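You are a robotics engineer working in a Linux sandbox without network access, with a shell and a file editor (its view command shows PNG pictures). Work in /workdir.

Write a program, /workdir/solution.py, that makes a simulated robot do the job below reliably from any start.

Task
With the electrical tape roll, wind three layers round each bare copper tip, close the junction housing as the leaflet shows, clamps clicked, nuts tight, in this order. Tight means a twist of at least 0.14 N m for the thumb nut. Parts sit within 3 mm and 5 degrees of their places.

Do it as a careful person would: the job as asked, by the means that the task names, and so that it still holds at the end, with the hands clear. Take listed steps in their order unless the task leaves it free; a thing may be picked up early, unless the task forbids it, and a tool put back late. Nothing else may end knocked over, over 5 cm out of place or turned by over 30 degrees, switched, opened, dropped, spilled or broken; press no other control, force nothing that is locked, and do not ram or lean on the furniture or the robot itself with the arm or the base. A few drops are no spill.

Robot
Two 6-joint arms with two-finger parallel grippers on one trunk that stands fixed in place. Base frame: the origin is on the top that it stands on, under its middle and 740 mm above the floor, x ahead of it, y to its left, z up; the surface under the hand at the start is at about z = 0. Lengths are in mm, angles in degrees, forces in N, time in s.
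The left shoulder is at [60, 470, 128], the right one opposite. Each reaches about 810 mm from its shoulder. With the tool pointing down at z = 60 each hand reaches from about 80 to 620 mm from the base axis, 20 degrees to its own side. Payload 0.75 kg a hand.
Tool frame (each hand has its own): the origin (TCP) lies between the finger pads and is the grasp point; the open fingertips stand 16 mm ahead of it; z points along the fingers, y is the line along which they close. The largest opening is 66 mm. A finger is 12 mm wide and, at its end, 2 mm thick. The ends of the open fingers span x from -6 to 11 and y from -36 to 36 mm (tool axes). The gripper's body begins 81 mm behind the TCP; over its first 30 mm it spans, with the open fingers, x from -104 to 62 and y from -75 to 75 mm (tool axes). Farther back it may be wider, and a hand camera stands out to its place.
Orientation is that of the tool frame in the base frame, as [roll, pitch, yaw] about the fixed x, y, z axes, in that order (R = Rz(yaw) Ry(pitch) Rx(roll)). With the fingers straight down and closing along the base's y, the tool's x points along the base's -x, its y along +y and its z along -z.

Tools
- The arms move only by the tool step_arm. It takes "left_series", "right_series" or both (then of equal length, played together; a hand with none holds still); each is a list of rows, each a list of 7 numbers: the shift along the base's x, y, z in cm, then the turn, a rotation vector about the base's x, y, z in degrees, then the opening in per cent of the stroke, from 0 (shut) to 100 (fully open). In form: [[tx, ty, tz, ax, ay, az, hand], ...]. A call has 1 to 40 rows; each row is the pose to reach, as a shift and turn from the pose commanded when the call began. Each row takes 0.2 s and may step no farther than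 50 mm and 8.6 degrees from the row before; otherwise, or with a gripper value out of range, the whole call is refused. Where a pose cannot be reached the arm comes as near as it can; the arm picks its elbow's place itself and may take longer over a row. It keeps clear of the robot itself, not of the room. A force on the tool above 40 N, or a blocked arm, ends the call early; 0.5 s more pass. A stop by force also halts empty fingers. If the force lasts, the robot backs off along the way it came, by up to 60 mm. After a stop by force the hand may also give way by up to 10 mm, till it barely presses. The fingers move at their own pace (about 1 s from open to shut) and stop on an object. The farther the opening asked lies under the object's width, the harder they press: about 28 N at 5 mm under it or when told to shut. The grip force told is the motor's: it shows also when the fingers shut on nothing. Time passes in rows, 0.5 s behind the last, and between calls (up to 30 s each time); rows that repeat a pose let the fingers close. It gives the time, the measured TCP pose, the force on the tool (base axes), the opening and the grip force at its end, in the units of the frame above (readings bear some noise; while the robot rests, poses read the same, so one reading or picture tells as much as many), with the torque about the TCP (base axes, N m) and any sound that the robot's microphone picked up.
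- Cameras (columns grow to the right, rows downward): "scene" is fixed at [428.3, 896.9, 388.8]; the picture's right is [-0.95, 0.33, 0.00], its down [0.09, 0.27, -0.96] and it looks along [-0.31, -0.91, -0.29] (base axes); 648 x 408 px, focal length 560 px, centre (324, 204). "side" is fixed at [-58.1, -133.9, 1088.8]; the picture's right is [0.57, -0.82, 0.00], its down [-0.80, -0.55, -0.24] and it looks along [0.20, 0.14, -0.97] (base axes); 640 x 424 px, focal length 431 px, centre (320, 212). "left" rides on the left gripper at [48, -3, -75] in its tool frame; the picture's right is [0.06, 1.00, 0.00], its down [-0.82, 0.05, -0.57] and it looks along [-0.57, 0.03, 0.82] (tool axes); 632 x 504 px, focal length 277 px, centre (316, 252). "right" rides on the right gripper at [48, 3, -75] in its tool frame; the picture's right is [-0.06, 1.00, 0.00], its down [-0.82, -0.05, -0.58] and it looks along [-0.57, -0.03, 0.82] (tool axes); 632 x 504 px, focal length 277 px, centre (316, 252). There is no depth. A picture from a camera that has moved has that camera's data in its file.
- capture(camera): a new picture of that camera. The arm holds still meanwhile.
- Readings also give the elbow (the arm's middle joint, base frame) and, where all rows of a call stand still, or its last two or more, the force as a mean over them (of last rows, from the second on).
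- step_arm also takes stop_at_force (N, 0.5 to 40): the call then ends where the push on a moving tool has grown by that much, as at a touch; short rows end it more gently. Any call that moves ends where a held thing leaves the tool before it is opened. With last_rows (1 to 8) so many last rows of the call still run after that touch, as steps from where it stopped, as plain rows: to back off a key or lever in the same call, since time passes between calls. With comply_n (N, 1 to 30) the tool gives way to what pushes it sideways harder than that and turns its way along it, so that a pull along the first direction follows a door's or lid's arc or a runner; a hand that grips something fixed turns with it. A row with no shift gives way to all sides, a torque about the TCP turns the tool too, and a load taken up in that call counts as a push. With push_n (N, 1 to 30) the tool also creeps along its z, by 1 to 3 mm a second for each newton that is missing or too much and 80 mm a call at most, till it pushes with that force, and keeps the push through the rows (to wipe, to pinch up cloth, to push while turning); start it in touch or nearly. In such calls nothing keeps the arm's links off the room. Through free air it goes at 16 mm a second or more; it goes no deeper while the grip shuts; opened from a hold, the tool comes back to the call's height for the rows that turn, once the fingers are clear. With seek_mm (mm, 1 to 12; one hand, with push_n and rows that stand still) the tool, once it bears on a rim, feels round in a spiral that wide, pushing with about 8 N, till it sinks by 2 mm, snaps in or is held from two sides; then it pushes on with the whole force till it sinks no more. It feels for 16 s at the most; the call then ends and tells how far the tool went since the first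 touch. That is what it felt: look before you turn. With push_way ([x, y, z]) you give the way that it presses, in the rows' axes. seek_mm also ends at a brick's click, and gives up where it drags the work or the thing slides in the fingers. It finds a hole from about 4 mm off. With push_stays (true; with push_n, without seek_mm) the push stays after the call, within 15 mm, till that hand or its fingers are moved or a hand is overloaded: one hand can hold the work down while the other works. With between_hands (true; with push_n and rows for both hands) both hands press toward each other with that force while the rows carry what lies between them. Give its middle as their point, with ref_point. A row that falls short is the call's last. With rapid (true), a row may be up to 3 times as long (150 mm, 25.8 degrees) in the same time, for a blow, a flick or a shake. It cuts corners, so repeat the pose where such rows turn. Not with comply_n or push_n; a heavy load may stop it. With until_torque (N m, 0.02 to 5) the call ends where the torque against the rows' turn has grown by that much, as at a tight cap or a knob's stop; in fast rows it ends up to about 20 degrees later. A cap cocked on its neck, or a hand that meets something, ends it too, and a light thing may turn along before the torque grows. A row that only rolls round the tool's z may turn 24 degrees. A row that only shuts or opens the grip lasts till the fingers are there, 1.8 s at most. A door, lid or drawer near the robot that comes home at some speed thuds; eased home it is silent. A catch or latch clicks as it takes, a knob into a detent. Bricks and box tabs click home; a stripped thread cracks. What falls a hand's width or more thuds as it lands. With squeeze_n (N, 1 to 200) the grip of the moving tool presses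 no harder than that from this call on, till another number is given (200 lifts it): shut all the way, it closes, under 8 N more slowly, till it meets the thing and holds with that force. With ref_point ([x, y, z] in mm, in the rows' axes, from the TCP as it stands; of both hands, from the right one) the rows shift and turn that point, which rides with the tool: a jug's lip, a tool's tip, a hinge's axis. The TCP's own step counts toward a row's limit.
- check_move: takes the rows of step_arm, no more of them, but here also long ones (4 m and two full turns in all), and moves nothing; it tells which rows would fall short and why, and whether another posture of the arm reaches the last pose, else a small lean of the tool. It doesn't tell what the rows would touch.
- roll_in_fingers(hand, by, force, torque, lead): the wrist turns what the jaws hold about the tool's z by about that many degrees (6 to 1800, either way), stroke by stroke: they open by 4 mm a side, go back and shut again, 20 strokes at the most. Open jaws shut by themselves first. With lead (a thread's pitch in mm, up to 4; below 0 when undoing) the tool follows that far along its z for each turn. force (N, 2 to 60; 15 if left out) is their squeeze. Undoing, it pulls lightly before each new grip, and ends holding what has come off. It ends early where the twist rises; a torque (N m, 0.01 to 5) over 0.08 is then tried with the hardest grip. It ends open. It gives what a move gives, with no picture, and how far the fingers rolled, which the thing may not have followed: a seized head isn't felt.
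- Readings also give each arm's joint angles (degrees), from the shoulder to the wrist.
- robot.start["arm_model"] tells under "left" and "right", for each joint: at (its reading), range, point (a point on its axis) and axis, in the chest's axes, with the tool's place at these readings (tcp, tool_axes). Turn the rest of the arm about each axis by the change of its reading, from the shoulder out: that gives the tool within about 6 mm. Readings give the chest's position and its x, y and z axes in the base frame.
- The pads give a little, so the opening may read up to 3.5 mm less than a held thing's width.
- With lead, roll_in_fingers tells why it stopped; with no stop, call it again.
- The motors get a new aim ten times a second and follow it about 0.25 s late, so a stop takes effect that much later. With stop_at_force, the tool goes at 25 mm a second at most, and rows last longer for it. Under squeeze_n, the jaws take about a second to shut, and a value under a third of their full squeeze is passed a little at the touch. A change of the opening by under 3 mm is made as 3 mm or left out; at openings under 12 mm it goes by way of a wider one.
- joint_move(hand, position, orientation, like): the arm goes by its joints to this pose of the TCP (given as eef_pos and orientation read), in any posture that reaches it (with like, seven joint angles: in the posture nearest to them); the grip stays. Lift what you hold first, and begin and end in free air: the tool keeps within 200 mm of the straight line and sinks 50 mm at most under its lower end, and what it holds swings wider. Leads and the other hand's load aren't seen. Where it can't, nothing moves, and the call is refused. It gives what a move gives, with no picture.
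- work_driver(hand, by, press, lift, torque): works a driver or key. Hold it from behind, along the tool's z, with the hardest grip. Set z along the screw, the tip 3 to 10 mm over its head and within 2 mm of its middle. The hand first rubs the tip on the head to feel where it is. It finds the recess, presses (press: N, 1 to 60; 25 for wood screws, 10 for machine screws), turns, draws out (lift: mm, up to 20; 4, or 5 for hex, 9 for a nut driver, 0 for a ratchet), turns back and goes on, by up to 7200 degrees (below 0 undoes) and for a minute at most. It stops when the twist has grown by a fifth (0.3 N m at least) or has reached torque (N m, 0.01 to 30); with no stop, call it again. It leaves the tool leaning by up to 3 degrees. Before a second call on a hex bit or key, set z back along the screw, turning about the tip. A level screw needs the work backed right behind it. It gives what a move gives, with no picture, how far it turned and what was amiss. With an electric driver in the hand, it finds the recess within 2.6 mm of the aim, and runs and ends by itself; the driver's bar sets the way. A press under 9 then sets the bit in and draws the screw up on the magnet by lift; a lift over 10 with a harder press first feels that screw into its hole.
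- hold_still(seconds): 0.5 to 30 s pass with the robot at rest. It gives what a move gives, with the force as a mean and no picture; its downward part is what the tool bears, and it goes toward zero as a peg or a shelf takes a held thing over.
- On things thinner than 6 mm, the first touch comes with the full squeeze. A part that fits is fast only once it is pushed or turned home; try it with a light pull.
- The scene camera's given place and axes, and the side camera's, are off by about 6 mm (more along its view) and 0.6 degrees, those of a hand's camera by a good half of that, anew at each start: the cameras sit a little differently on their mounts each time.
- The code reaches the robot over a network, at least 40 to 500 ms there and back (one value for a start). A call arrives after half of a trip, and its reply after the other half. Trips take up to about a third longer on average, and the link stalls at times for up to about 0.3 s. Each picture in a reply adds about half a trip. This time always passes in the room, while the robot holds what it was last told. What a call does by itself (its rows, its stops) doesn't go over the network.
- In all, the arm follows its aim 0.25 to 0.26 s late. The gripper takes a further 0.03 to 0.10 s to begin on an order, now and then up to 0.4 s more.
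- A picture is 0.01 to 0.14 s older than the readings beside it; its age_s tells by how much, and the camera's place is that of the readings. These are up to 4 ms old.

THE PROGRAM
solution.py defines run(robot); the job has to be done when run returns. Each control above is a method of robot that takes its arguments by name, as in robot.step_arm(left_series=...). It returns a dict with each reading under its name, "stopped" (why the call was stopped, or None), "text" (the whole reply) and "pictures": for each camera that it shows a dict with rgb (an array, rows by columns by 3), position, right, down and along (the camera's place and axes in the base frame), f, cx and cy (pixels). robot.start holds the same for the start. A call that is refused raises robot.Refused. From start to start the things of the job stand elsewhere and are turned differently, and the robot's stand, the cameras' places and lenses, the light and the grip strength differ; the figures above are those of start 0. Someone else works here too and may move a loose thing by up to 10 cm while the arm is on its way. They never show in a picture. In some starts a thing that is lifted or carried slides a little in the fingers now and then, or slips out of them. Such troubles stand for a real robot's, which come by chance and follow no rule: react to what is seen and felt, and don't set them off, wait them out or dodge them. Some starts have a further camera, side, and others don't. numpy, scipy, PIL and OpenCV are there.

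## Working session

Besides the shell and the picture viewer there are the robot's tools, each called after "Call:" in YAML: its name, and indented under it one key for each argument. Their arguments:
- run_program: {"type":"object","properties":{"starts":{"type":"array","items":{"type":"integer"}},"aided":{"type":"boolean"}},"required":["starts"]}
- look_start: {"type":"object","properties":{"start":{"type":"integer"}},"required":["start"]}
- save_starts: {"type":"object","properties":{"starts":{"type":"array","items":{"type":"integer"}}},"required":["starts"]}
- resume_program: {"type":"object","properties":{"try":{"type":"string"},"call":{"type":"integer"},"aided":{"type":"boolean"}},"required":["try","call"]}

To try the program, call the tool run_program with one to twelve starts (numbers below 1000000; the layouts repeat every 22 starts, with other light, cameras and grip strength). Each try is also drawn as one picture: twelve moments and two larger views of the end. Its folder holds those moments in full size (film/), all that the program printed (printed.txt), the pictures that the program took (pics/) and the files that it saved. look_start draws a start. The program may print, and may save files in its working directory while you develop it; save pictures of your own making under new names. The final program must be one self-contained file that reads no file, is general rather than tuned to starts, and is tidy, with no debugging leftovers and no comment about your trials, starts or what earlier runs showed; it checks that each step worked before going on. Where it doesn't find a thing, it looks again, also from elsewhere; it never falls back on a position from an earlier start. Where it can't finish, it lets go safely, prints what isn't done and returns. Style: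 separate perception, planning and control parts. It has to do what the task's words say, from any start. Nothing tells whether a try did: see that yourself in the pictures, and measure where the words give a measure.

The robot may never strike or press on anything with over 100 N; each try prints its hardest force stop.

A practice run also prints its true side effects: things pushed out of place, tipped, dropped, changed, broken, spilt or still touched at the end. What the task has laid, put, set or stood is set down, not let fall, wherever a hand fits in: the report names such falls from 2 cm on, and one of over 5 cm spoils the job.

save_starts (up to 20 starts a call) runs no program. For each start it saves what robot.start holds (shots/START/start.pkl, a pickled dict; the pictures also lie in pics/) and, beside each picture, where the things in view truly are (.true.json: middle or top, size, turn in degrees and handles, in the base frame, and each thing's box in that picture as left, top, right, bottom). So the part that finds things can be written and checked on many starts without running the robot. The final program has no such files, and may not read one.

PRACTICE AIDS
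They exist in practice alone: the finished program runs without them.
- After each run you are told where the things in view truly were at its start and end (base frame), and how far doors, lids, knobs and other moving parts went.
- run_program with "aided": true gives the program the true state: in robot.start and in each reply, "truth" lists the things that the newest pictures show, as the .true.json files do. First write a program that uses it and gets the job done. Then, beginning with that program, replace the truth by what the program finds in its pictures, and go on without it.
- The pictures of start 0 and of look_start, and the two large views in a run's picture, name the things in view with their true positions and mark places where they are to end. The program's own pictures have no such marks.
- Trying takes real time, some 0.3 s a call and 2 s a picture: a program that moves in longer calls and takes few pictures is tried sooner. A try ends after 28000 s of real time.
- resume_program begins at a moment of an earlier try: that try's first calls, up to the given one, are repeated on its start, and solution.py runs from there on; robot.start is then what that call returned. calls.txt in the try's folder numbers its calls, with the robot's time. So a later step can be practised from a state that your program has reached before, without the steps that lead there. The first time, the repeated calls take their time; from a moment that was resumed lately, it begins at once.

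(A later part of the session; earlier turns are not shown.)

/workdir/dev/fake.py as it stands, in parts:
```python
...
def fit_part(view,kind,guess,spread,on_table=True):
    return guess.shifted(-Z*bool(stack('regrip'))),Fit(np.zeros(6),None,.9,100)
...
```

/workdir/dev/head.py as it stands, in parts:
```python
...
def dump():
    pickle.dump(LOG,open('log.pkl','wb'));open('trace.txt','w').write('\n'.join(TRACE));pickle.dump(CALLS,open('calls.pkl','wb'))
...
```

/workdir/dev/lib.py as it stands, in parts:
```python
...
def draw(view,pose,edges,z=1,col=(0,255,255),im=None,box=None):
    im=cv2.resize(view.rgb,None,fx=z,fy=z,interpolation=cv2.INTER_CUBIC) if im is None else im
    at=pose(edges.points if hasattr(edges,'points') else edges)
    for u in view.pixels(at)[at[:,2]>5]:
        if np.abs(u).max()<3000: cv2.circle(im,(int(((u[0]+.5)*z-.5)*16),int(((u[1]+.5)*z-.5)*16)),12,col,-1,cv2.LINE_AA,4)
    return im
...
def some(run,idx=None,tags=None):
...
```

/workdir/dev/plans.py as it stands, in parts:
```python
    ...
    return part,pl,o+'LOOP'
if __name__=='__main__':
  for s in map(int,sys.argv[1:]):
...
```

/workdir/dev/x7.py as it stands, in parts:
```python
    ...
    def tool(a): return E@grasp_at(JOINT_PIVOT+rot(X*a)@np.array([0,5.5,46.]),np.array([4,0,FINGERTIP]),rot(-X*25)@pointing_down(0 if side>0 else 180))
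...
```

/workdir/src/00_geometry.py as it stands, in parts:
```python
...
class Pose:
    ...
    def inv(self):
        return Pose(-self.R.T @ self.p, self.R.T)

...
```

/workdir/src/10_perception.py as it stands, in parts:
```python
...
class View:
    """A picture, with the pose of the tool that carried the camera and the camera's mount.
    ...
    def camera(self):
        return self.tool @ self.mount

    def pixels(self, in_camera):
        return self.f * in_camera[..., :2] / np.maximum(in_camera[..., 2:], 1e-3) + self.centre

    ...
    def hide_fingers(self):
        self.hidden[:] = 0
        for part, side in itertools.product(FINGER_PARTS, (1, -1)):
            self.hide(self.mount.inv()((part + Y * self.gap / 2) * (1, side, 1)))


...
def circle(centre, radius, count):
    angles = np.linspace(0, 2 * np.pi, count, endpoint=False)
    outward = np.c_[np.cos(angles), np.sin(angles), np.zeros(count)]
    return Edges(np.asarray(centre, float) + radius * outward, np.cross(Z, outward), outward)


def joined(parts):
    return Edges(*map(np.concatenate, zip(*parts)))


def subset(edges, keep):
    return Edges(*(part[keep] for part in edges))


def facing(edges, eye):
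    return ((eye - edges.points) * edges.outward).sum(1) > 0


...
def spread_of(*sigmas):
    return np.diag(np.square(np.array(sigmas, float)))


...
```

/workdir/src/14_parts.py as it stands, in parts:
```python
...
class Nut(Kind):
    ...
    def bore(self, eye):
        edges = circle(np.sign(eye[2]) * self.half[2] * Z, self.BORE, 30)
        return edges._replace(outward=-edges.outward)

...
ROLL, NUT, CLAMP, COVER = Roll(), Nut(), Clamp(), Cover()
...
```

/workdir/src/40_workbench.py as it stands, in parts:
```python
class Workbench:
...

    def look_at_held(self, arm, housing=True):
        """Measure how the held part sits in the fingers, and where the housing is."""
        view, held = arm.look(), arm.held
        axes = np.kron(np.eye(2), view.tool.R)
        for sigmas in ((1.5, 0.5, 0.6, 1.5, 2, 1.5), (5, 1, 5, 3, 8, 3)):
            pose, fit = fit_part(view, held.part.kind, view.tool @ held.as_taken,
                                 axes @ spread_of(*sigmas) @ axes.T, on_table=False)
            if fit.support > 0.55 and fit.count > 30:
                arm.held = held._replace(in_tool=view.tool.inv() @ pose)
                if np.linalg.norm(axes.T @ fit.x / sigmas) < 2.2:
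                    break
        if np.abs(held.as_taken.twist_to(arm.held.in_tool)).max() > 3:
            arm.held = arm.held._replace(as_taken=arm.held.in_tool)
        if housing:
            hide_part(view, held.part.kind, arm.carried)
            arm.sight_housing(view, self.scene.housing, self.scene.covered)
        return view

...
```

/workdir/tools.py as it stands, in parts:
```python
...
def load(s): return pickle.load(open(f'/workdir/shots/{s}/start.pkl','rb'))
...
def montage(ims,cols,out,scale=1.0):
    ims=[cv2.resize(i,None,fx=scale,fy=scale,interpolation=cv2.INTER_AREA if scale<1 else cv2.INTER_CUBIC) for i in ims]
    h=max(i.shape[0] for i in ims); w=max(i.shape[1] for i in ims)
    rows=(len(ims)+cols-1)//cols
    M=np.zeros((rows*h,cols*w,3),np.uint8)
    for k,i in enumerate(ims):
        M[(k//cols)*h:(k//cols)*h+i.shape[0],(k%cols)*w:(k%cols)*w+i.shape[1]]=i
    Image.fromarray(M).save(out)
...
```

View /tmp/m.png

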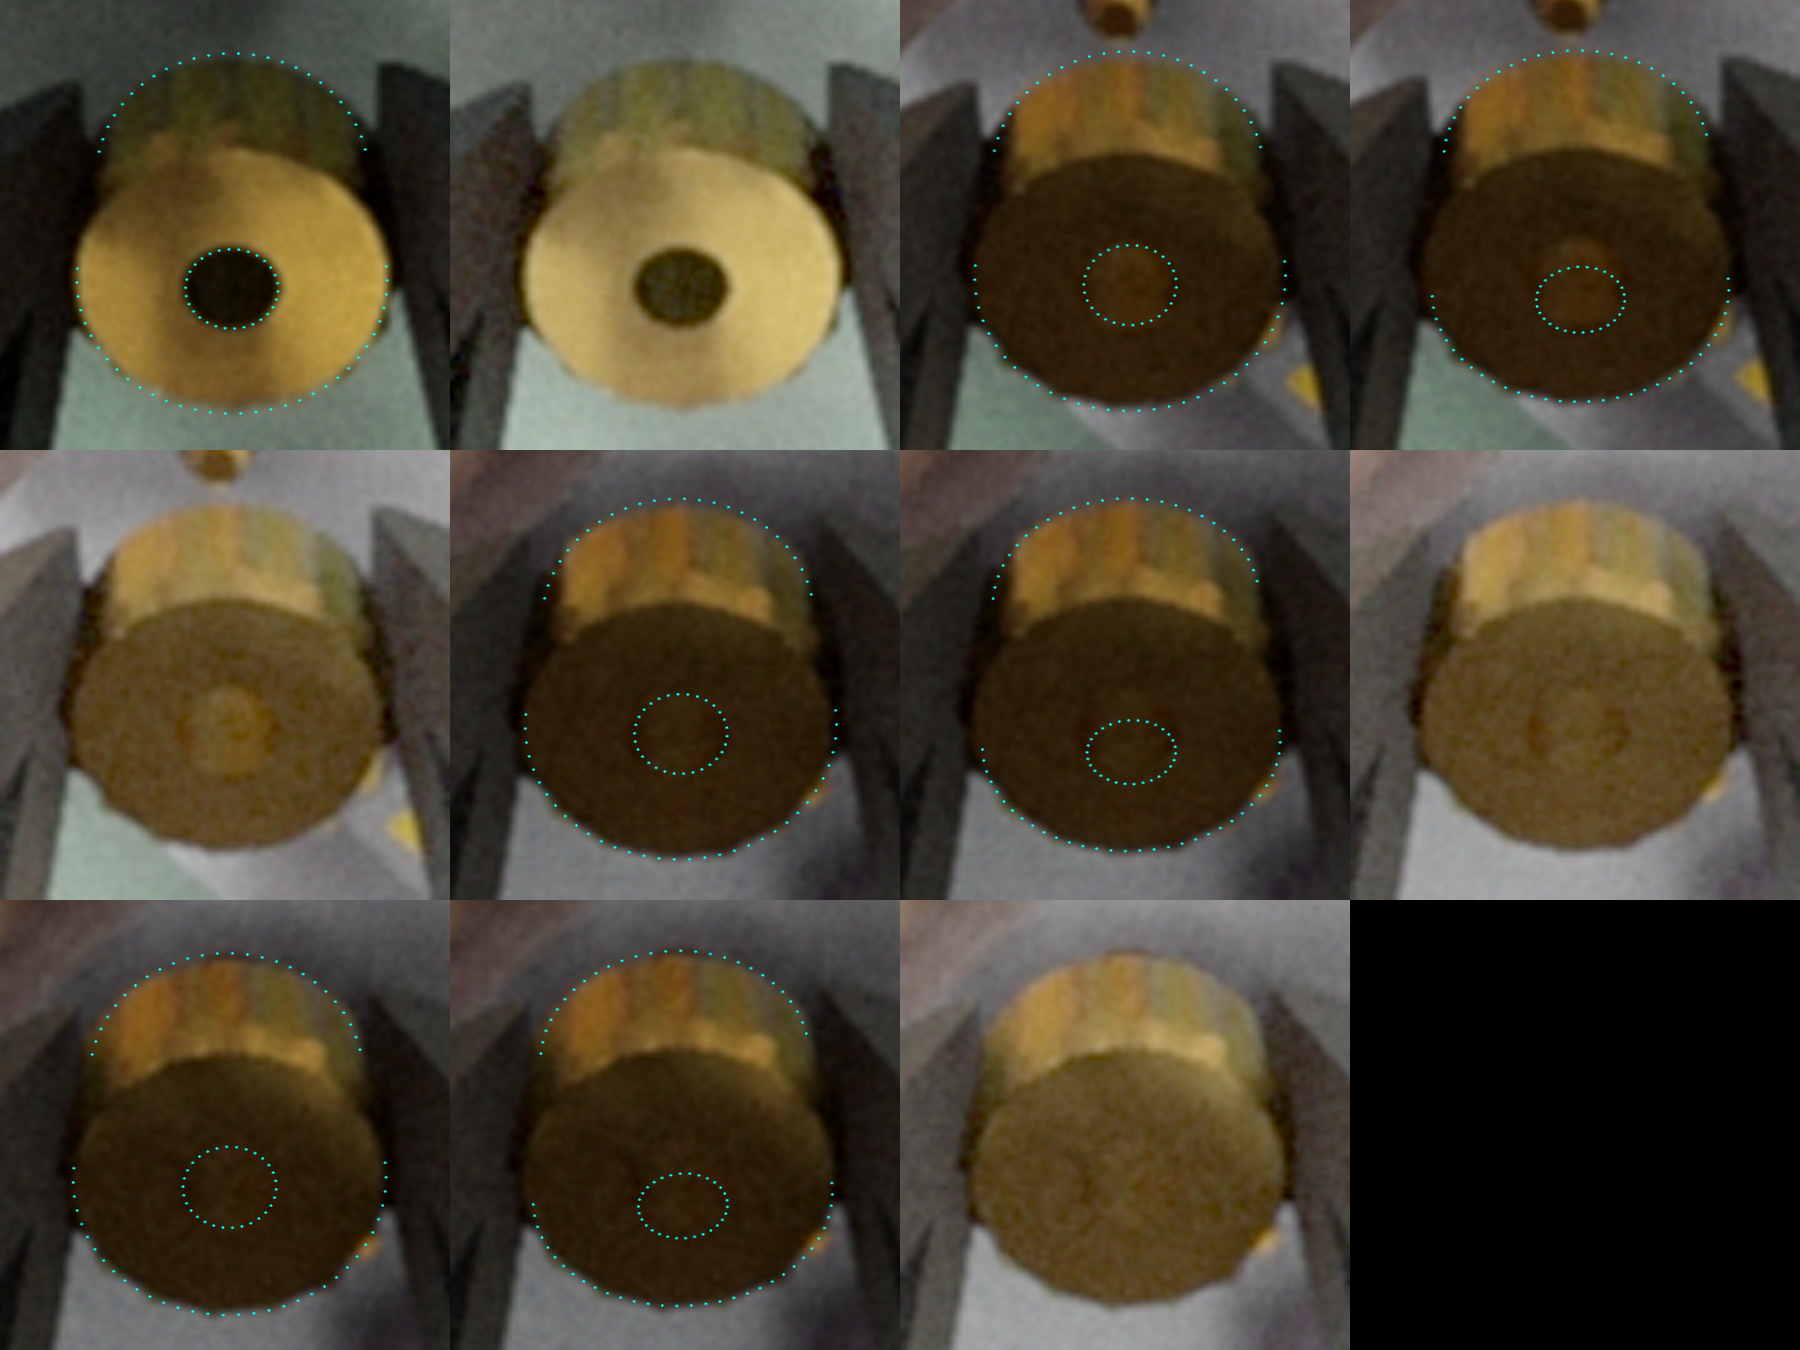

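```bash
cd /workdir && cat > dev/held.py <<'E'
exec(open('/workdir/dev/lib.py').read())
def collect(runs,name,tags=('look_at_held',)):
    out=[]
    for r in runs:
        for v in some(r,None,tags):
            P=[p for p in v.d['parts'] if p[0]==name and not p[5]]
            if P:
                d=dict(v.d);d['run']=r;d['i']=v.i;out.append(d)
    return out
def mk(d):
    v=View(d,d['table'],Pose(*d['tool']),Pose(*d['mount']),d['gap'],d['q']);v.hide_fingers();return v
if __name__=='__main__':
    R=['014_start30','014_start33','014_start39','013_start24','012_start24','011_start22']
    D=collect(R,'thumb nut',('look_at_held','measure_fitted'));print(len(D))
    for d in D: d['rgb']=cv2.imencode('.png',d['rgb'])[1].tobytes()
    pickle.dump(D,open('/tmp/nuts.pkl','wb'))
E
python dev/held.py; cat > /tmp/a.py <<'E'
exec(open('/workdir/dev/held.py').read().split("if __name__")[0])
D=pickle.load(open('/tmp/nuts.pkl','rb'))
for d in D: d['rgb']=cv2.imdecode(np.frombuffer(d['rgb'],np.uint8),1)
def rims(self,eye):
    foot=circle(-np.sign(eye[2])*(self.half[2]-0.3)*Z,RF,50)
    return joined([circle(np.sign(eye[2])*self.half[2]*Z,RT,60),subset(foot,facing(foot,eye))])
Nut.rims=rims
def stages(self,view,reaches,on_table,scale):
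    brass=np.sqrt(np.maximum(view.colour[...,0]-view.colour[...,2],0)+4)/8
    return [(self.outline,r,brass) for r in reaches]+[(self.rims,4,None),(lambda e:joined([self.rims(e),self.bore(e)]),2,None)]
Nut.stages=stages
RT,RF=10.25,10.4
for d in D:
    if d['tag']!='look_at_held': continue
    v=mk(d);p=d['parts'][0];g=Pose(*p[3]);axes=np.kron(np.eye(2),v.tool.R);o=''
    for sig in((1.5,.5,.6,1.5,2,1.5),(5,1,5,3,8,3)):
        P,f=fit_part(v,NUT,g,axes@spread_of(*sig)@axes.T,False);t=v.tool.inv()@P
        o+=' | %s %s %.2f %d'%(np.round(t.p,1),np.round(np.degrees(t.R[:2,2]*np.sign(t.R[2,2])),0),f.support,f.count)
    print(d['run'][-7:],d['i'],d['by'][13:20],np.round((v.tool.inv()@g).p,1),o)
E
python /tmp/a.py
```

```text
Traceback (most recent call last):
  File "/workdir/dev/held.py", line 14, in <module>
    D=collect(R,'thumb nut',('look_at_held','measure_fitted'));print(len(D))
  File "/workdir/dev/held.py", line 6, in collect
    P=[p for p in v.d['parts'] if p[0]==name and not p[5]]
                                                     ~^^^
IndexError: tuple index out of range
Traceback (most recent call last):
  File "/tmp/a.py", line 2, in <module>
    D=pickle.load(open('/tmp/nuts.pkl','rb'))
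                  ~~~~^^^^^^^^^^^^^^^^^^^^^^
FileNotFoundError: [Errno 2] No such file or directory: '/tmp/nuts.pkl'
```

```bash
cd /workdir && sed -i "s/if p\[0\]==name and not p\[5\]\]/if p[0]==name and len(p)>5 and not p[5]]/" dev/held.py && python dev/held.py && python /tmp/a.py
```

```text
98
start30 152 pick [ 1.3 -0.  10.7]  | [-0.3  0.1 11.1] [-2.  0.] 0.86 69 | [-0.7  0.1 11.7] [-3.  1.] 0.88 70
start30 153 start_t [ 1.3  0.  10.7]  | [-0.4 -0.1 11.4] [-2. -0.] 0.81 66 | [-0.8 -0.1 12. ] [-2. -0.] 0.78 63
start30 154 align [ 1.3  0.  10.7]  | [-0.2  0.1 11.1] [-1. -1.] 0.60 49 | [-0.6  0.  11.7] [-2. -1.] 0.67 54
start30 168 pick [ 0.   0.  10.6]  | [-1.4 -0.  10.9] [-2. -0.] 0.78 62 | [-1.9 -0.1 11.5] [-3. -1.] 0.88 71
start30 169 start_t [ 0.   0.  10.6]  | [-1.6 -0.1 11.3] [-2. -0.] 0.78 63 | [-2.  -0.1 11.9] [-3. -1.] 0.78 63
start30 170 align [ 0.   0.  10.6]  | [-1.5 -0.  11.2] [-2. -0.] 0.59 47 | [ 4.2  0.1 -2.6] [ 5. -0.] 0.32 24
start33 352 pick [-0.4 -0.  10.8]  | [-0.9 -0.2 11.5] [-1. -0.] 0.88 76 | [-1.6 -0.2 12.6] [-1. -0.] 0.89 78
start33 353 start_t [-0.4  0.  10.8]  | [-0.9 -0.3 11.7] [0. 0.] 0.66 57 | [-2.  -0.2 13.3] [-1. -0.] 0.75 66
start33 354 align [-0.4  0.  10.8]  | [-1.  -0.1 11.9] [-0.  0.] 0.57 49 | [-1.8 -0.1 13. ] [-1. -0.] 0.72 63
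start33 355 set_dow [-2.6 -0.1 14. ]  | [-2.8 -0.3 14.1] [ 7. -1.] 0.55 50 | [-2.8 -0.3 14.3] [6. 0.] 0.58 52
start33 372 pick [ 0.7  0.  11.2]  | [ 0.5 -0.1 12.2] [-1. -1.] 0.85 73 | [-0.2 -0.  13.1] [-2. -0.] 0.92 79
start33 373 start_t [ 0.7  0.  11.2]  | [ 0.4 -0.1 12.2] [-0. -0.] 0.65 56 | [-0.5 -0.2 13.7] [-1. -1.] 0.60 52
start33 374 align [ 0.7 -0.  11.2]  | [ 0.5 -0.1 12.2] [-0. -0.] 0.58 50 | [-0.1 -0.1 13.2] [-1. -1.] 0.58 50
start33 375 set_dow [-1.1 -0.1 14.5]  | [-1.5 -0.3 14.8] [ 9. -1.] 0.54 48 | [-1.7 -0.3 15.2] [ 8. -0.] 0.54 48
start33 408 pick [ 2.4 -0.  14. ]  | [ 1.4 -0.  14.9] [-1. -0.] 0.90 72 | [ 0.8 -0.  15.9] [-1. -0.] 0.86 70
start33 409 start_t [ 2.4  0.  14. ]  | [ 1.9 -0.  15.3] [-0. -0.] 0.45 36 | [ 0.5 -0.2 17.8] [-1. -1.] 0.71 58
start33 410 align [ 2.4  0.  14. ]  | [ 1.9  0.1 15.2] [-0. -1.] 0.38 30 | [ 0.6 -0.  17.5] [-1. -1.] 0.60 49
start33 438 pick [ 1.  0. 11.]  | [ 0.8 -0.  11. ] [-2.  0.] 0.77 63 | [ 0.8  0.  10.9] [-2.  0.] 0.82 67
start33 439 start_t [ 1.  0. 11.]  | [ 0.6 -0.2 11.7] [-1.  0.] 0.70 55 | [ 0.2 -0.2 12.5] [-1. -0.] 0.65 52
start33 440 align [ 1.  0. 11.]  | [ 0.5 -0.2 12. ] [-1.  1.] 0.63 50 | [ 5.9  0.2 -3.1] [6. 3.] 0.40 29
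start39 117 pick [-0.1 -0.  11.5]  | [-2.3 -0.3 11.7] [-2. -1.] 0.99 82 | [-2.5 -0.3 12. ] [-2. -1.] 0.95 79
start39 118 start_t [-0.1  0.  11.5]  | [-2.3 -0.2 11.8] [-1. -1.] 0.85 70 | [-2.5 -0.3 12.1] [-1. -1.] 0.84 69
start39 119 align [-0.1 -0.  11.5]  | [-2.3 -0.3 11.7] [-1. -0.] 0.60 49 | [-2.5 -0.3 12. ] [-1. -0.] 0.59 49
start39 134 pick [ 1.5  0.  10.8]  | [ 0.5  0.1 10.9] [-2.  0.] 0.81 67 | [ 0.4  0.1 11. ] [-2.  0.] 0.83 69
start39 135 start_t [ 1.5 -0.  10.8]  | [ 0.5 -0.1 10.8] [-2.  0.] 0.82 68 | [ 0.4 -0.1 10.8] [-2.  1.] 0.81 67
start39 136 align [ 1.5 -0.  10.8]  | [ 0.5 -0.  11. ] [-1.  0.] 0.76 63 | [ 0.3  0.  11.2] [-2.  0.] 0.75 62
```

```bash
cd /workdir && cat > /tmp/b.py <<'E'
import re,glob,numpy as np
for f in sorted(glob.glob('/workdir/runs/014*/trace.txt')):
    L=open(f).read().split('\n');n={}
    for i,l in enumerate(L):
        if l.startswith('#') and 'look_at_held' in l:
            F=[x for x in L[i+1:i+3] if x.startswith('   fit')]
            k=F[0].split()[2] if 'cover' not in F[0] else 'cover';n[k]=n.get(k,0)+1
            if len(F)==2 and float(F[1].split()[-2])>0.5: print(f[-17:-10],l.split()[0],l.split()[2][13:],F[0][7:],'|',F[1][F[1].index('['):])
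    print(n)
E
python /tmp/b.py
```

```text
start26 #24 pick tape roll off [-0.  -0.2  1.6 -1.   1.4  0. ] 0.84 134 | [-0.2 -0.3  1.9 -1.1  1.8 -0. ] 0.88 142
start26 #28 align tape roll off [-0.  -0.2  1.7 -1.1  1.  -0. ] 0.93 149 | [ 0.4  0.1  1.6 -0.1 -0.6  0.1] 0.71 113
start26 #32 wind tape roll off [ 0.2  0.   1.3 -0.3  0.5 -0. ] 0.83 133 | [-0.1 -0.2  2.1 -0.8  0.9  0. ] 0.71 113
start26 #36 wind tape roll off [ 0.1 -0.1  1.5 -0.6  0.7 -0. ] 0.84 135 | [ 0.1 -0.1  1.7 -0.3  0.3  0.1] 0.70 112
start26 #37 wind tape roll off [-0.  -0.2  1.7 -0.8  0.7 -0. ] 0.89 142 | [-0.2 -0.3  2.3 -0.7  1.   0.1] 0.75 120
start26 #40 wind tape roll off [ 0.1 -0.1  1.6 -0.7  0.7 -0. ] 0.84 135 | [-0.  -0.2  1.8 -0.7  0.7  0. ] 0.75 119
start26 #49 wind tape roll off [ 0.  -0.1  1.6 -0.8  0.7 -0. ] 0.86 138 | [-0.4 -0.5  2.4 -1.4  1.8 -0.3] 0.92 146
start26 #52 wind tape roll off [ 0.1 -0.1  1.5 -0.6  0.7 -0. ] 0.84 135 | [ 0.1 -0.1  1.8 -0.6  0.4  0.1] 0.72 115
start26 #53 wind tape roll off [ 0.1 -0.1  1.6 -0.7  0.5 -0. ] 0.84 135 | [-0.2 -0.4  2.2 -1.2  1.1  0.1] 0.76 121
start26 #61 wind tape roll off [ 0.2  0.   1.4 -0.4  0.5 -0. ] 0.80 128 | [-0.  -0.1  1.8 -0.4  0.9 -0.2] 0.81 129
start26 #62 wind tape roll off [ 0.1 -0.1  1.5 -0.6  0.6 -0.1] 0.84 135 | [ 0.4  0.1  1.4  0.2 -0.5 -0.1] 0.73 117
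start26 #66 wind tape roll off [ 0.1 -0.1  1.5 -0.6  0.5 -0. ] 0.84 134 | [ 0.2  0.   1.6 -0.1 -0.  -0.1] 0.67 106
start26 #67 wind tape roll off [ 0.  -0.1  1.6 -0.8  0.6 -0. ] 0.89 143 | [-0.1 -0.1  2.1 -0.2  0.7  0.2] 0.68 108
start26 #70 wind tape roll off [ 0.  -0.1  1.6 -0.8  0.8 -0. ] 0.85 136 | [ 0.2 -0.1  1.7 -0.5 -0.4  0. ] 0.66 106
start26 #71 wind tape roll off [-0.  -0.2  1.6 -0.7  0.7  0. ] 0.88 140 | [ 0.  -0.   1.9  0.4  0.5  0.1] 0.62 99
start26 #74 wind tape roll off [ 0.2 -0.   1.4 -0.6  0.4 -0. ] 0.84 134 | [ 0.2 -0.1  1.8 -0.9 -0.4  0.1] 0.65 104
start26 #75 wind tape roll off [ 0.  -0.2  1.6 -0.8  0.5 -0. ] 0.84 134 | [-0.2 -0.4  2.3 -1.1  0.9  0.2] 0.79 125
start26 #78 wind tape roll off [ 0.2  0.   1.3 -0.4  0.3 -0. ] 0.81 129 | [-0.1 -0.1  2.1 -0.3  0.8 -0.1] 0.65 104
start26 #104 align tape roll off [ 0.1 -0.   1.4 -0.8  0.7 -0. ] 0.82 132 | [ 0.2 -0.   1.6 -0.6  0.2 -0. ] 0.72 116
start26 #106 wind tape roll off [ 0.1 -0.   1.4 -0.8  0.7 -0. ] 0.84 135 | [-0.5 -0.7  2.7 -2.6  1.9  0.4] 0.83 130
{'roll': 104, 'clamp': 5}
{}
start30 #31 wind tape roll off [ 1.1  1.1  0.1 -0.8  1.2 -0. ] 0.55 91 | [ 1.   1.   0.3 -0.6  1.6 -0.2] 0.54 88
start30 #46 wind tape roll off [-0.2 -0.3  0.1  0.2  0.8 -0. ] 0.52 84 | [-0.6 -0.6  0.4  3.  -3.6  0. ] 0.70 113
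start30 #113 slip_on lead clamp off [-0.1  0.6 -2.   1.   0.3  0.2] 0.86 127 | [-0.1  0.9 -2.7  0.4  0.2  0.1] 0.90 132
start30 #114 align lead clamp off [-0.1  0.5 -1.9  0.9  0.1  0.2] 0.92 135 | [-0.1  0.8 -2.5  0.6  0.1  0.2] 0.92 134
start30 #132 pick lead clamp off [-0.5  0.  -0.4 -2.7 -0.1 -0.3] 0.51 62 | [-0.7 -0.5 -5.7 -3.5 -8.   0.3] 0.91 119
start30 #153 start_thread thumb nut off [-1.1 -1.2 -0.7 -1.2  1.5  0. ] 0.54 38 | [-2.  -2.  -2.5  4.  -3.1  0.1] 0.54 38
start30 #154 align thumb nut off [-0.9 -1.  -0.5 -0.8  1.1  0. ] 0.46 32 | [-1.9 -1.9 -2.4  4.7 -4.1  0.1] 0.53 37
{'roll': 72, 'clamp': 12, 'cover': 4, 'nut': 6}
start33 #59 wind tape roll off [-0.4 -0.9 -0.9  0.7 -2.3  0. ] 0.43 69 | [ 0.3 -0.7 -1.7 -0.2 -3.2 -0. ] 0.57 94
start33 #60 wind tape roll off [-0.6 -1.  -1.   0.1 -1.3 -0.1] 0.52 85 | [-0.4 -0.9 -1.2 -0.  -1.9  0. ] 0.55 90
start33 #70 wind tape roll off [-0.3  0.2 -0.6  3.5 -2.9  0. ] 0.36 60 | [ 0.1  0.5 -1.5  4.5 -3.3 -0. ] 0.51 84
start33 #72 wind tape roll off [-0.3 -0.2 -1.   2.6 -2.5 -0.1] 0.51 83 | [ 1.   0.9 -2.6  3.8 -4.1 -0.2] 0.56 94
start33 #80 wind tape roll off [-0.3 -0.   0.1  0.1  0.8  0. ] 0.52 87 | [-1.2 -0.8  1.2 -1.   1.5  0.5] 0.53 88
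start33 #84 wind tape roll off [-0.3 -0.   0.1 -0.2  0.7 -0. ] 0.55 91 | [-0.5 -0.2  0.3 -0.1  1.1  0.1] 0.53 88
start33 #86 set_down tape roll off [-0.4 -1.3 -1.5 -0.2 -1.4 -0. ] 0.58 97 | [-0.1 -1.  -1.9 -0.3 -1.9 -0.2] 0.56 93
start33 #205 wind tape roll off [ 0.4 -0.6  0.5 -2.5 -1.8 -0.1] 0.54 90 | [ 0.6 -0.7  0.5 -2.8 -2.7 -0.1] 0.54 89
start33 #222 wind tape roll off [ 1.7 -1.7 -0.2 -1.7 -2.  -0. ] 0.81 134 | [ 2.7 -2.5  0.1 -4.4 -5.2 -0. ] 0.58 97
start33 #225 wind tape roll off [ 0.1 -0.1 -0.2 -0.  -0.1  0. ] 0.54 89 | [ 0.1 -0.1 -0.  -0.1 -0.4  0.1] 0.54 90
start33 #228 align tape roll off [-0.  -0.  -0.1  0.1 -0.2  0. ] 0.55 91 | [-0.1  0.   0.1  0.3 -0.4 -0. ] 0.56 93
start33 #238 wind tape roll off [ 0.1 -0.  -0.2  0.1 -0.3  0. ] 0.54 89 | [ 0.1  0.1  0.1  0.2 -0.6  0.1] 0.58 96
start33 #250 wind tape roll off [ 0.1 -0.  -0.2  0.1 -0.2  0. ] 0.54 89 | [ 0.1  0.1  0.1  0.5 -0.9  0.1] 0.53 88
start33 #257 wind tape roll off [ 0.1 -0.  -0.3  0.1 -0.3  0. ] 0.54 90 | [ 0.1  0.  -0.1  0.2 -0.9  0.1] 0.54 89
start33 #295 wind tape roll off [ 1.7 -1.9 -0.4 -2.4 -2.4 -0. ] 0.78 130 | [ 2.7 -2.6 -0.  -5.5 -6.2 -0.2] 0.58 95
start33 #348 align cover off [ 0.   0.7 -1.7 -0.5 -0.  -0.2] 0.86 76 | [ 0.   0.1 -1.9 -0.3 -0.1 -0.2] 0.85 76
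start33 #353 start_thread thumb nut off [-0.3 -0.3 -0.7 -1.3  1.7  0. ] 0.40 29 | [-1.7 -1.7 -3.7  6.8 -5.4  0.2] 0.54 41
start33 #354 align thumb nut off [-0.1 -0.2 -0.7 -0.9  1.4  0. ] 0.35 25 | [-1.5 -1.5 -3.3  8.2 -6.5  0.2] 0.55 42
start33 #355 set_down thumb nut off [ 0.2  0.3  0.   4.1 -2.1 -0. ] 0.61 46 | [-0.2 -0.6  0.9 10.3 -5.6 -0.2] 0.92 70
start33 #373 start_thread thumb nut off [ 0.   0.  -0.6 -0.7  1.7  0. ] 0.35 25 | [-1.3 -1.4 -3.6  9.6 -6.4  0.3] 0.54 41
start33 #374 align thumb nut off [ 0.1  0.1 -0.7 -0.9  1.7  0. ] 0.38 27 | [-1.1 -1.2 -3.3  9.2 -6.3  0.3] 0.56 42
start33 #375 set_down thumb nut off [ 0.3  0.4 -0.1  4.4 -2.2 -0. ] 0.63 47 | [-0.2 -0.3  0.7 10.7 -5.3 -0.2] 0.91 68
start33 #410 align thumb nut off [-0.   0.  -0.9 -2.4  2.6  0. ] 0.35 24 | [-1.7 -1.8 -5.1  6.7 -4.6  0.1] 0.54 38
{'roll': 239, 'clamp': 12, 'cover': 3, 'nut': 14}
{}
start39 #118 start_thread thumb nut off [-1.6 -1.4 -0.4 -0.6  1.2  0. ] 0.44 31 | [-2.6 -2.3 -2.3  6.8 -4.2  0.3] 0.52 37
start39 #119 align thumb nut off [-1.6 -1.5 -0.3 -0.5  0.9  0. ] 0.49 34 | [-2.4 -2.3 -2.   6.2 -3.3  0.3] 0.54 39
{'roll': 50, 'clamp': 12, 'cover': 3, 'nut': 6}
```

```bash
cd /workdir && cat > /tmp/b.py <<'E'
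exec(open('/tmp/a.py').read().split("for d in D:\n    if d['tag']")[0])
ims=[]
for d in D:
    if (d['run'][-2:],d['i']) in (('33',408),('33',409),('33',410),('30',170)):
        v=mk(d);p=d['parts'][0];g=Pose(*p[3]);axes=np.kron(np.eye(2),v.tool.R)
        for sig in((1.5,.5,.6,1.5,2,1.5),(5,1,5,3,8,3)):
            P,f=fit_part(v,NUT,g,axes@spread_of(*sig)@axes.T,False);P=v.camera.inv()@P
            v.rgb=(255*(d['rgb']/255.)**.6).astype(np.uint8);z=5
            im=draw(v,P,NUT.rims(P.inv().p),z);u=v.pixels(v.camera.inv()(g.p)).astype(int)
            ims.append(im[(u[1]-45)*z:(u[1]+45)*z,(u[0]-45)*z:(u[0]+45)*z])
montage(ims,4,'/tmp/m.png')
E
python /tmp/b.py
```

```text
(no output)
```

View /tmp/m.png

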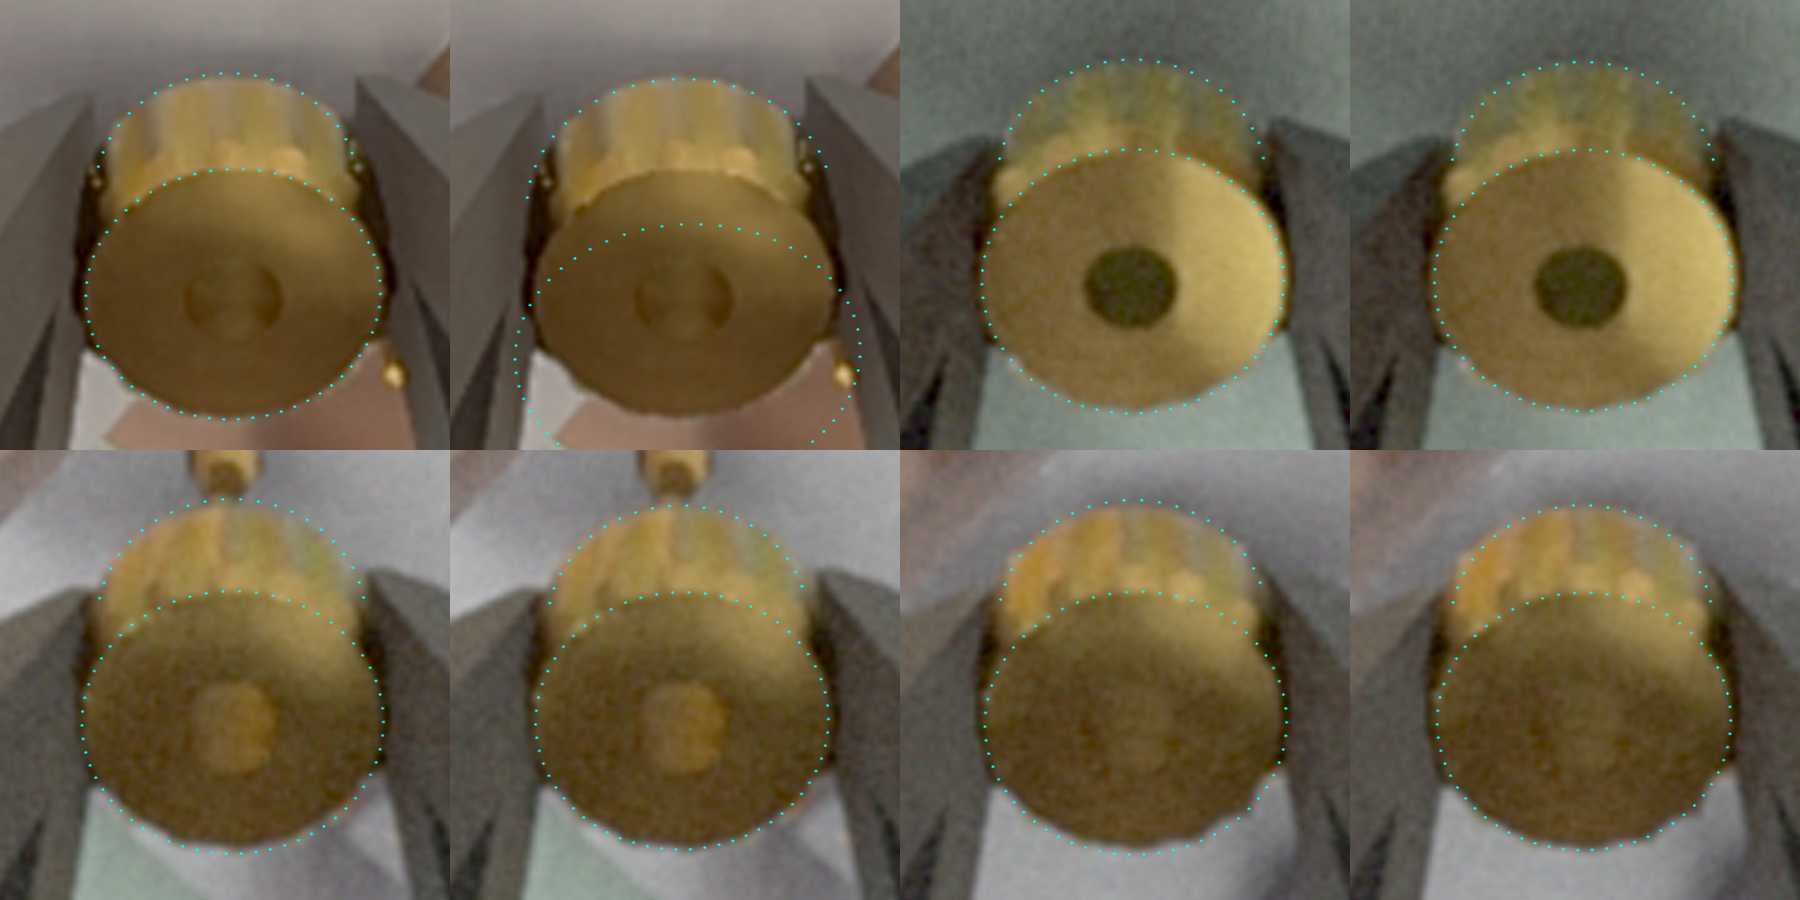

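```bash
cd /workdir && cat > /tmp/b.py <<'E'
exec(open('/tmp/a.py').read().split("for d in D:\n    if d['tag']")[0])
import collections
def stages2(self,view,reaches,on_table,scale):
    return [(self.rims,4,None),(lambda e:joined([self.rims(e),self.bore(e)]),2,None),(lambda e:joined([self.rims(e),self.bore(e)]),2,None)]
for G in(1,1.5,2.2,3):
  res=collections.defaultdict(list);k=0
  for d in D:
    if d['tag']!='look_at_held' or 'set_down' in d['by']: continue
    if 'pick' in d['by']: k+=1
    v=mk(d);p=d['parts'][0];g=Pose(*p[3]);axes=np.kron(np.eye(2),v.tool.R)
    Nut.stages=stages
    P,f=fit_part(v,NUT,g,axes@spread_of(1.5,.5,.6,1.5,2,1.5)@axes.T,False)
    v.colour=cv2.GaussianBlur(((v.rgb/90.)**G*90/G).astype(np.float32),(0,0),.6)
    Nut.stages=stages2
    P,f=fit_part(v,NUT,P,axes@spread_of(5,1,5,1,1,1)@axes.T,False)
    res[k].append((round((v.tool.inv()@P).p[2]-(v.tool.inv()@g).p[2],1),round(f.support,2)))
  print(G,'spread %.2f'%np.mean([np.std([x[0] for x in r]) for r in res.values()]),'mean %.2f'%np.mean([x[0] for r in res.values() for x in r]),'sup %.2f'%np.mean([x[1] for r in res.values() for x in r]),[[float(x[0]) for x in r] for r in res.values()])
E
python /tmp/b.py
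```

```text
1 spread 0.37 mean 1.38 sup 0.76 [[0.9, 1.3, 0.9], [0.9, 1.3, 1.3], [1.2, 2.4, 2.1], [1.9, 2.4, 2.0], [1.9, 3.6, 3.5], [-0.0, 1.5, 2.0], [0.4, 0.6, 0.5], [0.3, 0.0, 0.3]]
1.5 spread 0.32 mean 1.21 sup 0.73 [[0.8, 1.1, 0.8], [0.6, 1.1, 1.3], [1.3, 1.9, 1.8], [1.9, 2.0, 1.7], [1.8, 3.3, 3.1], [-0.0, 1.4, 1.7], [0.3, 0.4, 0.3], [0.3, -0.2, 0.4]]
2.2 spread 0.33 mean 1.07 sup 0.65 [[0.7, 1.1, 0.6], [0.0, 1.0, 1.2], [1.4, 1.5, 1.6], [1.8, 1.6, 1.6], [1.7, 3.1, 2.7], [0.1, 1.1, 1.5], [0.4, 0.2, 0.2], [0.4, -0.4, 0.6]]
3 spread 0.41 mean 0.94 sup 0.57 [[-0.5, 0.9, 0.6], [-0.3, 0.9, 1.1], [1.5, 1.1, 1.4], [1.7, 1.5, 1.4], [1.7, 2.9, 2.5], [0.1, 1.0, 1.5], [0.4, 0.1, 0.1], [0.5, -0.4, 0.8]]
```

```bash
cd /workdir && awk '/STEP the left nut/,/STEP the right nut/' runs/014_start33/trace.txt | grep -B14 -A3 "grip<pick.*squeeze" | cut -c1-150 | tail -58; grep "thumb nut  \[" runs/014_start3[09]/trace.txt | cut -c1-120
```

```text
   fit thumb nut off [ 0.4  0.5 -0.7  1.5 -0.4  0. ] 0.92 67
--
   fit thumb nut off [0. 0. 0. 0. 0. 0.] 0.00 0
plan thumb nut [300.7 -79.5   7.6] -> 11.5 right direct [178.8  64.3  66.5] 22 [ 0.  0. -1.] [ 0.  0. -1.] 1.2s
plan thumb nut [ 82.8 -90.7   7.5] -> 11.2 right direct [178.8  64.3  66.5] 22 [-0.  0. -1.] [ 0.  0. -1.] 1.3s
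  . 2026.6 r grip<pick 2 [180.   65.4 102. ] F [ 0.2 -1.7 -0.3] g 35.8 
  . 2033.2 r travel<pick 29 [299.9 -78.4  99.4] F [4.  7.8 0. ] g 35.8 
  . 2034.3 r travel<pick 3 [302.5 -79.7  63.7] F [0.2 0.6 2.6] g 35.8 
#370 r track<pick [302.5 -79.7  63.7] t 2034.3
   fit thumb nut  [-1.  -1.  -2.1 -0.   0.2  0. ] 0.88 70
  . 2036.1 r pick<fetch 5 [299.2 -80.   40.3] F [0.3 0.8 2.2] g 35.8 
#371 r track<pick [299.2 -80.   40.3] t 2036.1
   fit thumb nut  [-0.2 -0.1  0.1 -0.  -0.1  0. ] 0.71 57
  . 2037.7 r pick<fetch 4 [300.8 -80.6  24.3] F [0.8 0.5 2.1] g 35.8 
  . 2038.6 r pick<fetch 2 [299.5 -80.8  24.3] F [-0.8 -2.9  0.6] g 35.8 
  . 2040.0 r pick<fetch 4 [299.8 -79.1  16.9] F [0.2 0.  2.7] g 35.8 
  . 2041.4 r grip<pick 4 [299.  -79.5  16.7] F [-1.2 -2.1 -0.1] g 20.8 {'squeeze_n': 200}
  . 2043.0 r pick<fetch 5 [298.5 -79.8  37.5] F [-1.   0.  -3.2] g 20.8 
#372 r look_at_held<pick [298.5 -79.8  37.5] t 2043.0
   fit thumb nut off [ 0.1  0.1 -0.8  1.1 -0.7  0. ] 0.90 65
--
plan thumb nut [ 82.8 -90.7   7.5] -> 10.9 right direct [178.8  64.3  66.5] 22 [-0.  0. -1.] [ 0.  0. -1.] 1.2s
  . 2131.2 r grip<pick 2 [177.7  63.3  99.6] F [-0.6 -3.4 -1.1] g 35.5 
  . 2138.4 r travel<pick 29 [300.5 -79.3 106.6] F [3.8 5.8 0. ] g 35.5 
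  . 2139.6 r travel<pick 3 [300.1 -80.7  62.2] F [1.2 1.2 2.5] g 35.5 
#390 r track<pick [300.1 -80.7  62.2] t 2139.6
   fit thumb nut  [-0.4 -0.8 -2.5 -0.1  0.2  0. ] 0.95 76
  . 2141.3 r pick<fetch 5 [300.2 -81.2  41. ] F [0.2 0.2 1.8] g 35.5 
#391 r track<pick [300.2 -81.2  41. ] t 2141.3
   fit thumb nut  [-0.4  0.3 -0.3 -0.  -0.   0. ] 0.96 77
  . 2143.0 r pick<fetch 4 [300.1 -81.2  24.7] F [0.7 0.4 2.2] g 35.5 
  . 2144.0 r pick<fetch 2 [300.4 -81.4  23.3] F [-0.6 -0.8  1.6] g 35.5 
  . 2144.9 r pick<fetch 2 [300.1 -82.   23.1] F [-1.1 -1.8 -1.1] g 35.5 
  . 2145.9 r pick<fetch 2 [299.7 -81.3  23.2] F [ 0.6 -0.2  0.7] g 35.5 
  . 2147.3 r pick<fetch 4 [300.2 -80.9  16.2] F [0.9 0.6 1.4] g 35.5 
  . 2148.7 r grip<pick 4 [300.6 -81.   15.7] F [ 0.6 -0.2  0.1] g 21.0 {'squeeze_n': 200}
  >> 2151.0 r stopped in row 5 (right hand): the held thing left the tool; the commanded pose is now the measured one
  . 2151.7 r pick<fetch 5 [301.7 -81.6  37.8] F [-1.1 -2.   0. ] g 0.0 
TROUBLE the left nut Trouble('the thumb nut has left the fingers') 2151.7
--
  . 2212.4 r travel<pick 3 [301.5 -84.3  62.1] F [0.1 0.8 2.9] g 35.5 
#406 r track<pick [301.5 -84.3  62.1] t 2212.4
   fit thumb nut  [-1.3  1.5 -3.2 -0.1  0.2 -0. ] 0.81 65
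  . 2214.2 r pick<fetch 5 [301.9 -82.2  39.8] F [0.7 0.6 3.1] g 35.5 
  . 2215.2 r pick<fetch 2 [300.1 -83.3  39.8] F [-0.8 -2.  -0.6] g 35.5 
#407 r track<pick [300.1 -83.3  39.8] t 2215.2
   fit thumb nut  [-0.1 -0.7  1.   0.  -0.   0. ] 0.62 50
  . 2216.7 r pick<fetch 4 [301.6 -83.5  24.6] F [1.4 0.5 2.4] g 35.5 
  . 2217.7 r pick<fetch 2 [299.6 -84.7  22.1] F [-2.6 -4.7  0.6] g 35.5 
  . 2218.7 r pick<fetch 2 [299.7 -83.8  21.8] F [-0.3  0.7 -2.6] g 35.5 
  . 2219.7 r pick<fetch 2 [299.2 -83.5  22.5] F [ 0.9  0.8 -3. ] g 35.5 
  . 2220.7 r pick<fetch 2 [299.8 -84.4  23. ] F [ 0.7  1.8 -3. ] g 35.5 
  . 2221.7 r pick<fetch 2 [300.4 -83.6  23.3] F [-1.2 -2.4 -1.2] g 35.5 
  . 2223.0 r pick<fetch 4 [300.4 -81.3  19.5] F [0.6 1.1 1.2] g 35.5 
  . 2224.4 r grip<pick 4 [299.9 -81.1  19.4] F [ 0.6 -0.8  0. ] g 19.5 {'squeeze_n': 200}
  . 2226.0 r pick<fetch 5 [300.9 -80.9  45.6] F [ 0.2 -0.4 -3. ] g 19.5 
#408 r look_at_held<pick [300.9 -80.9  45.6] t 2226.0
   fit thumb nut off [ 0.5  0.7 -0.6  1.4 -0.7 -0. ] 0.94 65
runs/014_start30/trace.txt:   fit thumb nut  [ 1.4 -0.9 -0.1  0.   0.1  0. ] 0.97 78
runs/014_start30/trace.txt:   fit thumb nut  [-0.1  0.1  0.3 -0.   0.2  0. ] 0.90 72
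runs/014_start30/trace.txt:   fit thumb nut  [-0.3  1.5 -0.2 -0.1 -0.1  0. ] 1.00 80
runs/014_start30/trace.txt:   fit thumb nut  [-0.   0.  -0.1 -0.1  0.1 -0. ] 1.00 80
runs/014_start39/trace.txt:   fit thumb nut  [ -0.5 -10.5  -0.5   0.    0.3  -0. ] 1.00 80
runs/014_start39/trace.txt:   fit thumb nut  [-0.7 -0.4  0.2 -0.  -0.1  0. ] 1.00 80
runs/014_start39/trace.txt:   fit thumb nut  [ 1.9  2.1 -0.5 -0.1 -0.1 -0. ] 1.00 80
runs/014_start39/trace.txt:   fit thumb nut  [-0.6 -0.3  0.2 -0.2 -0.  -0. ] 1.00 80
```

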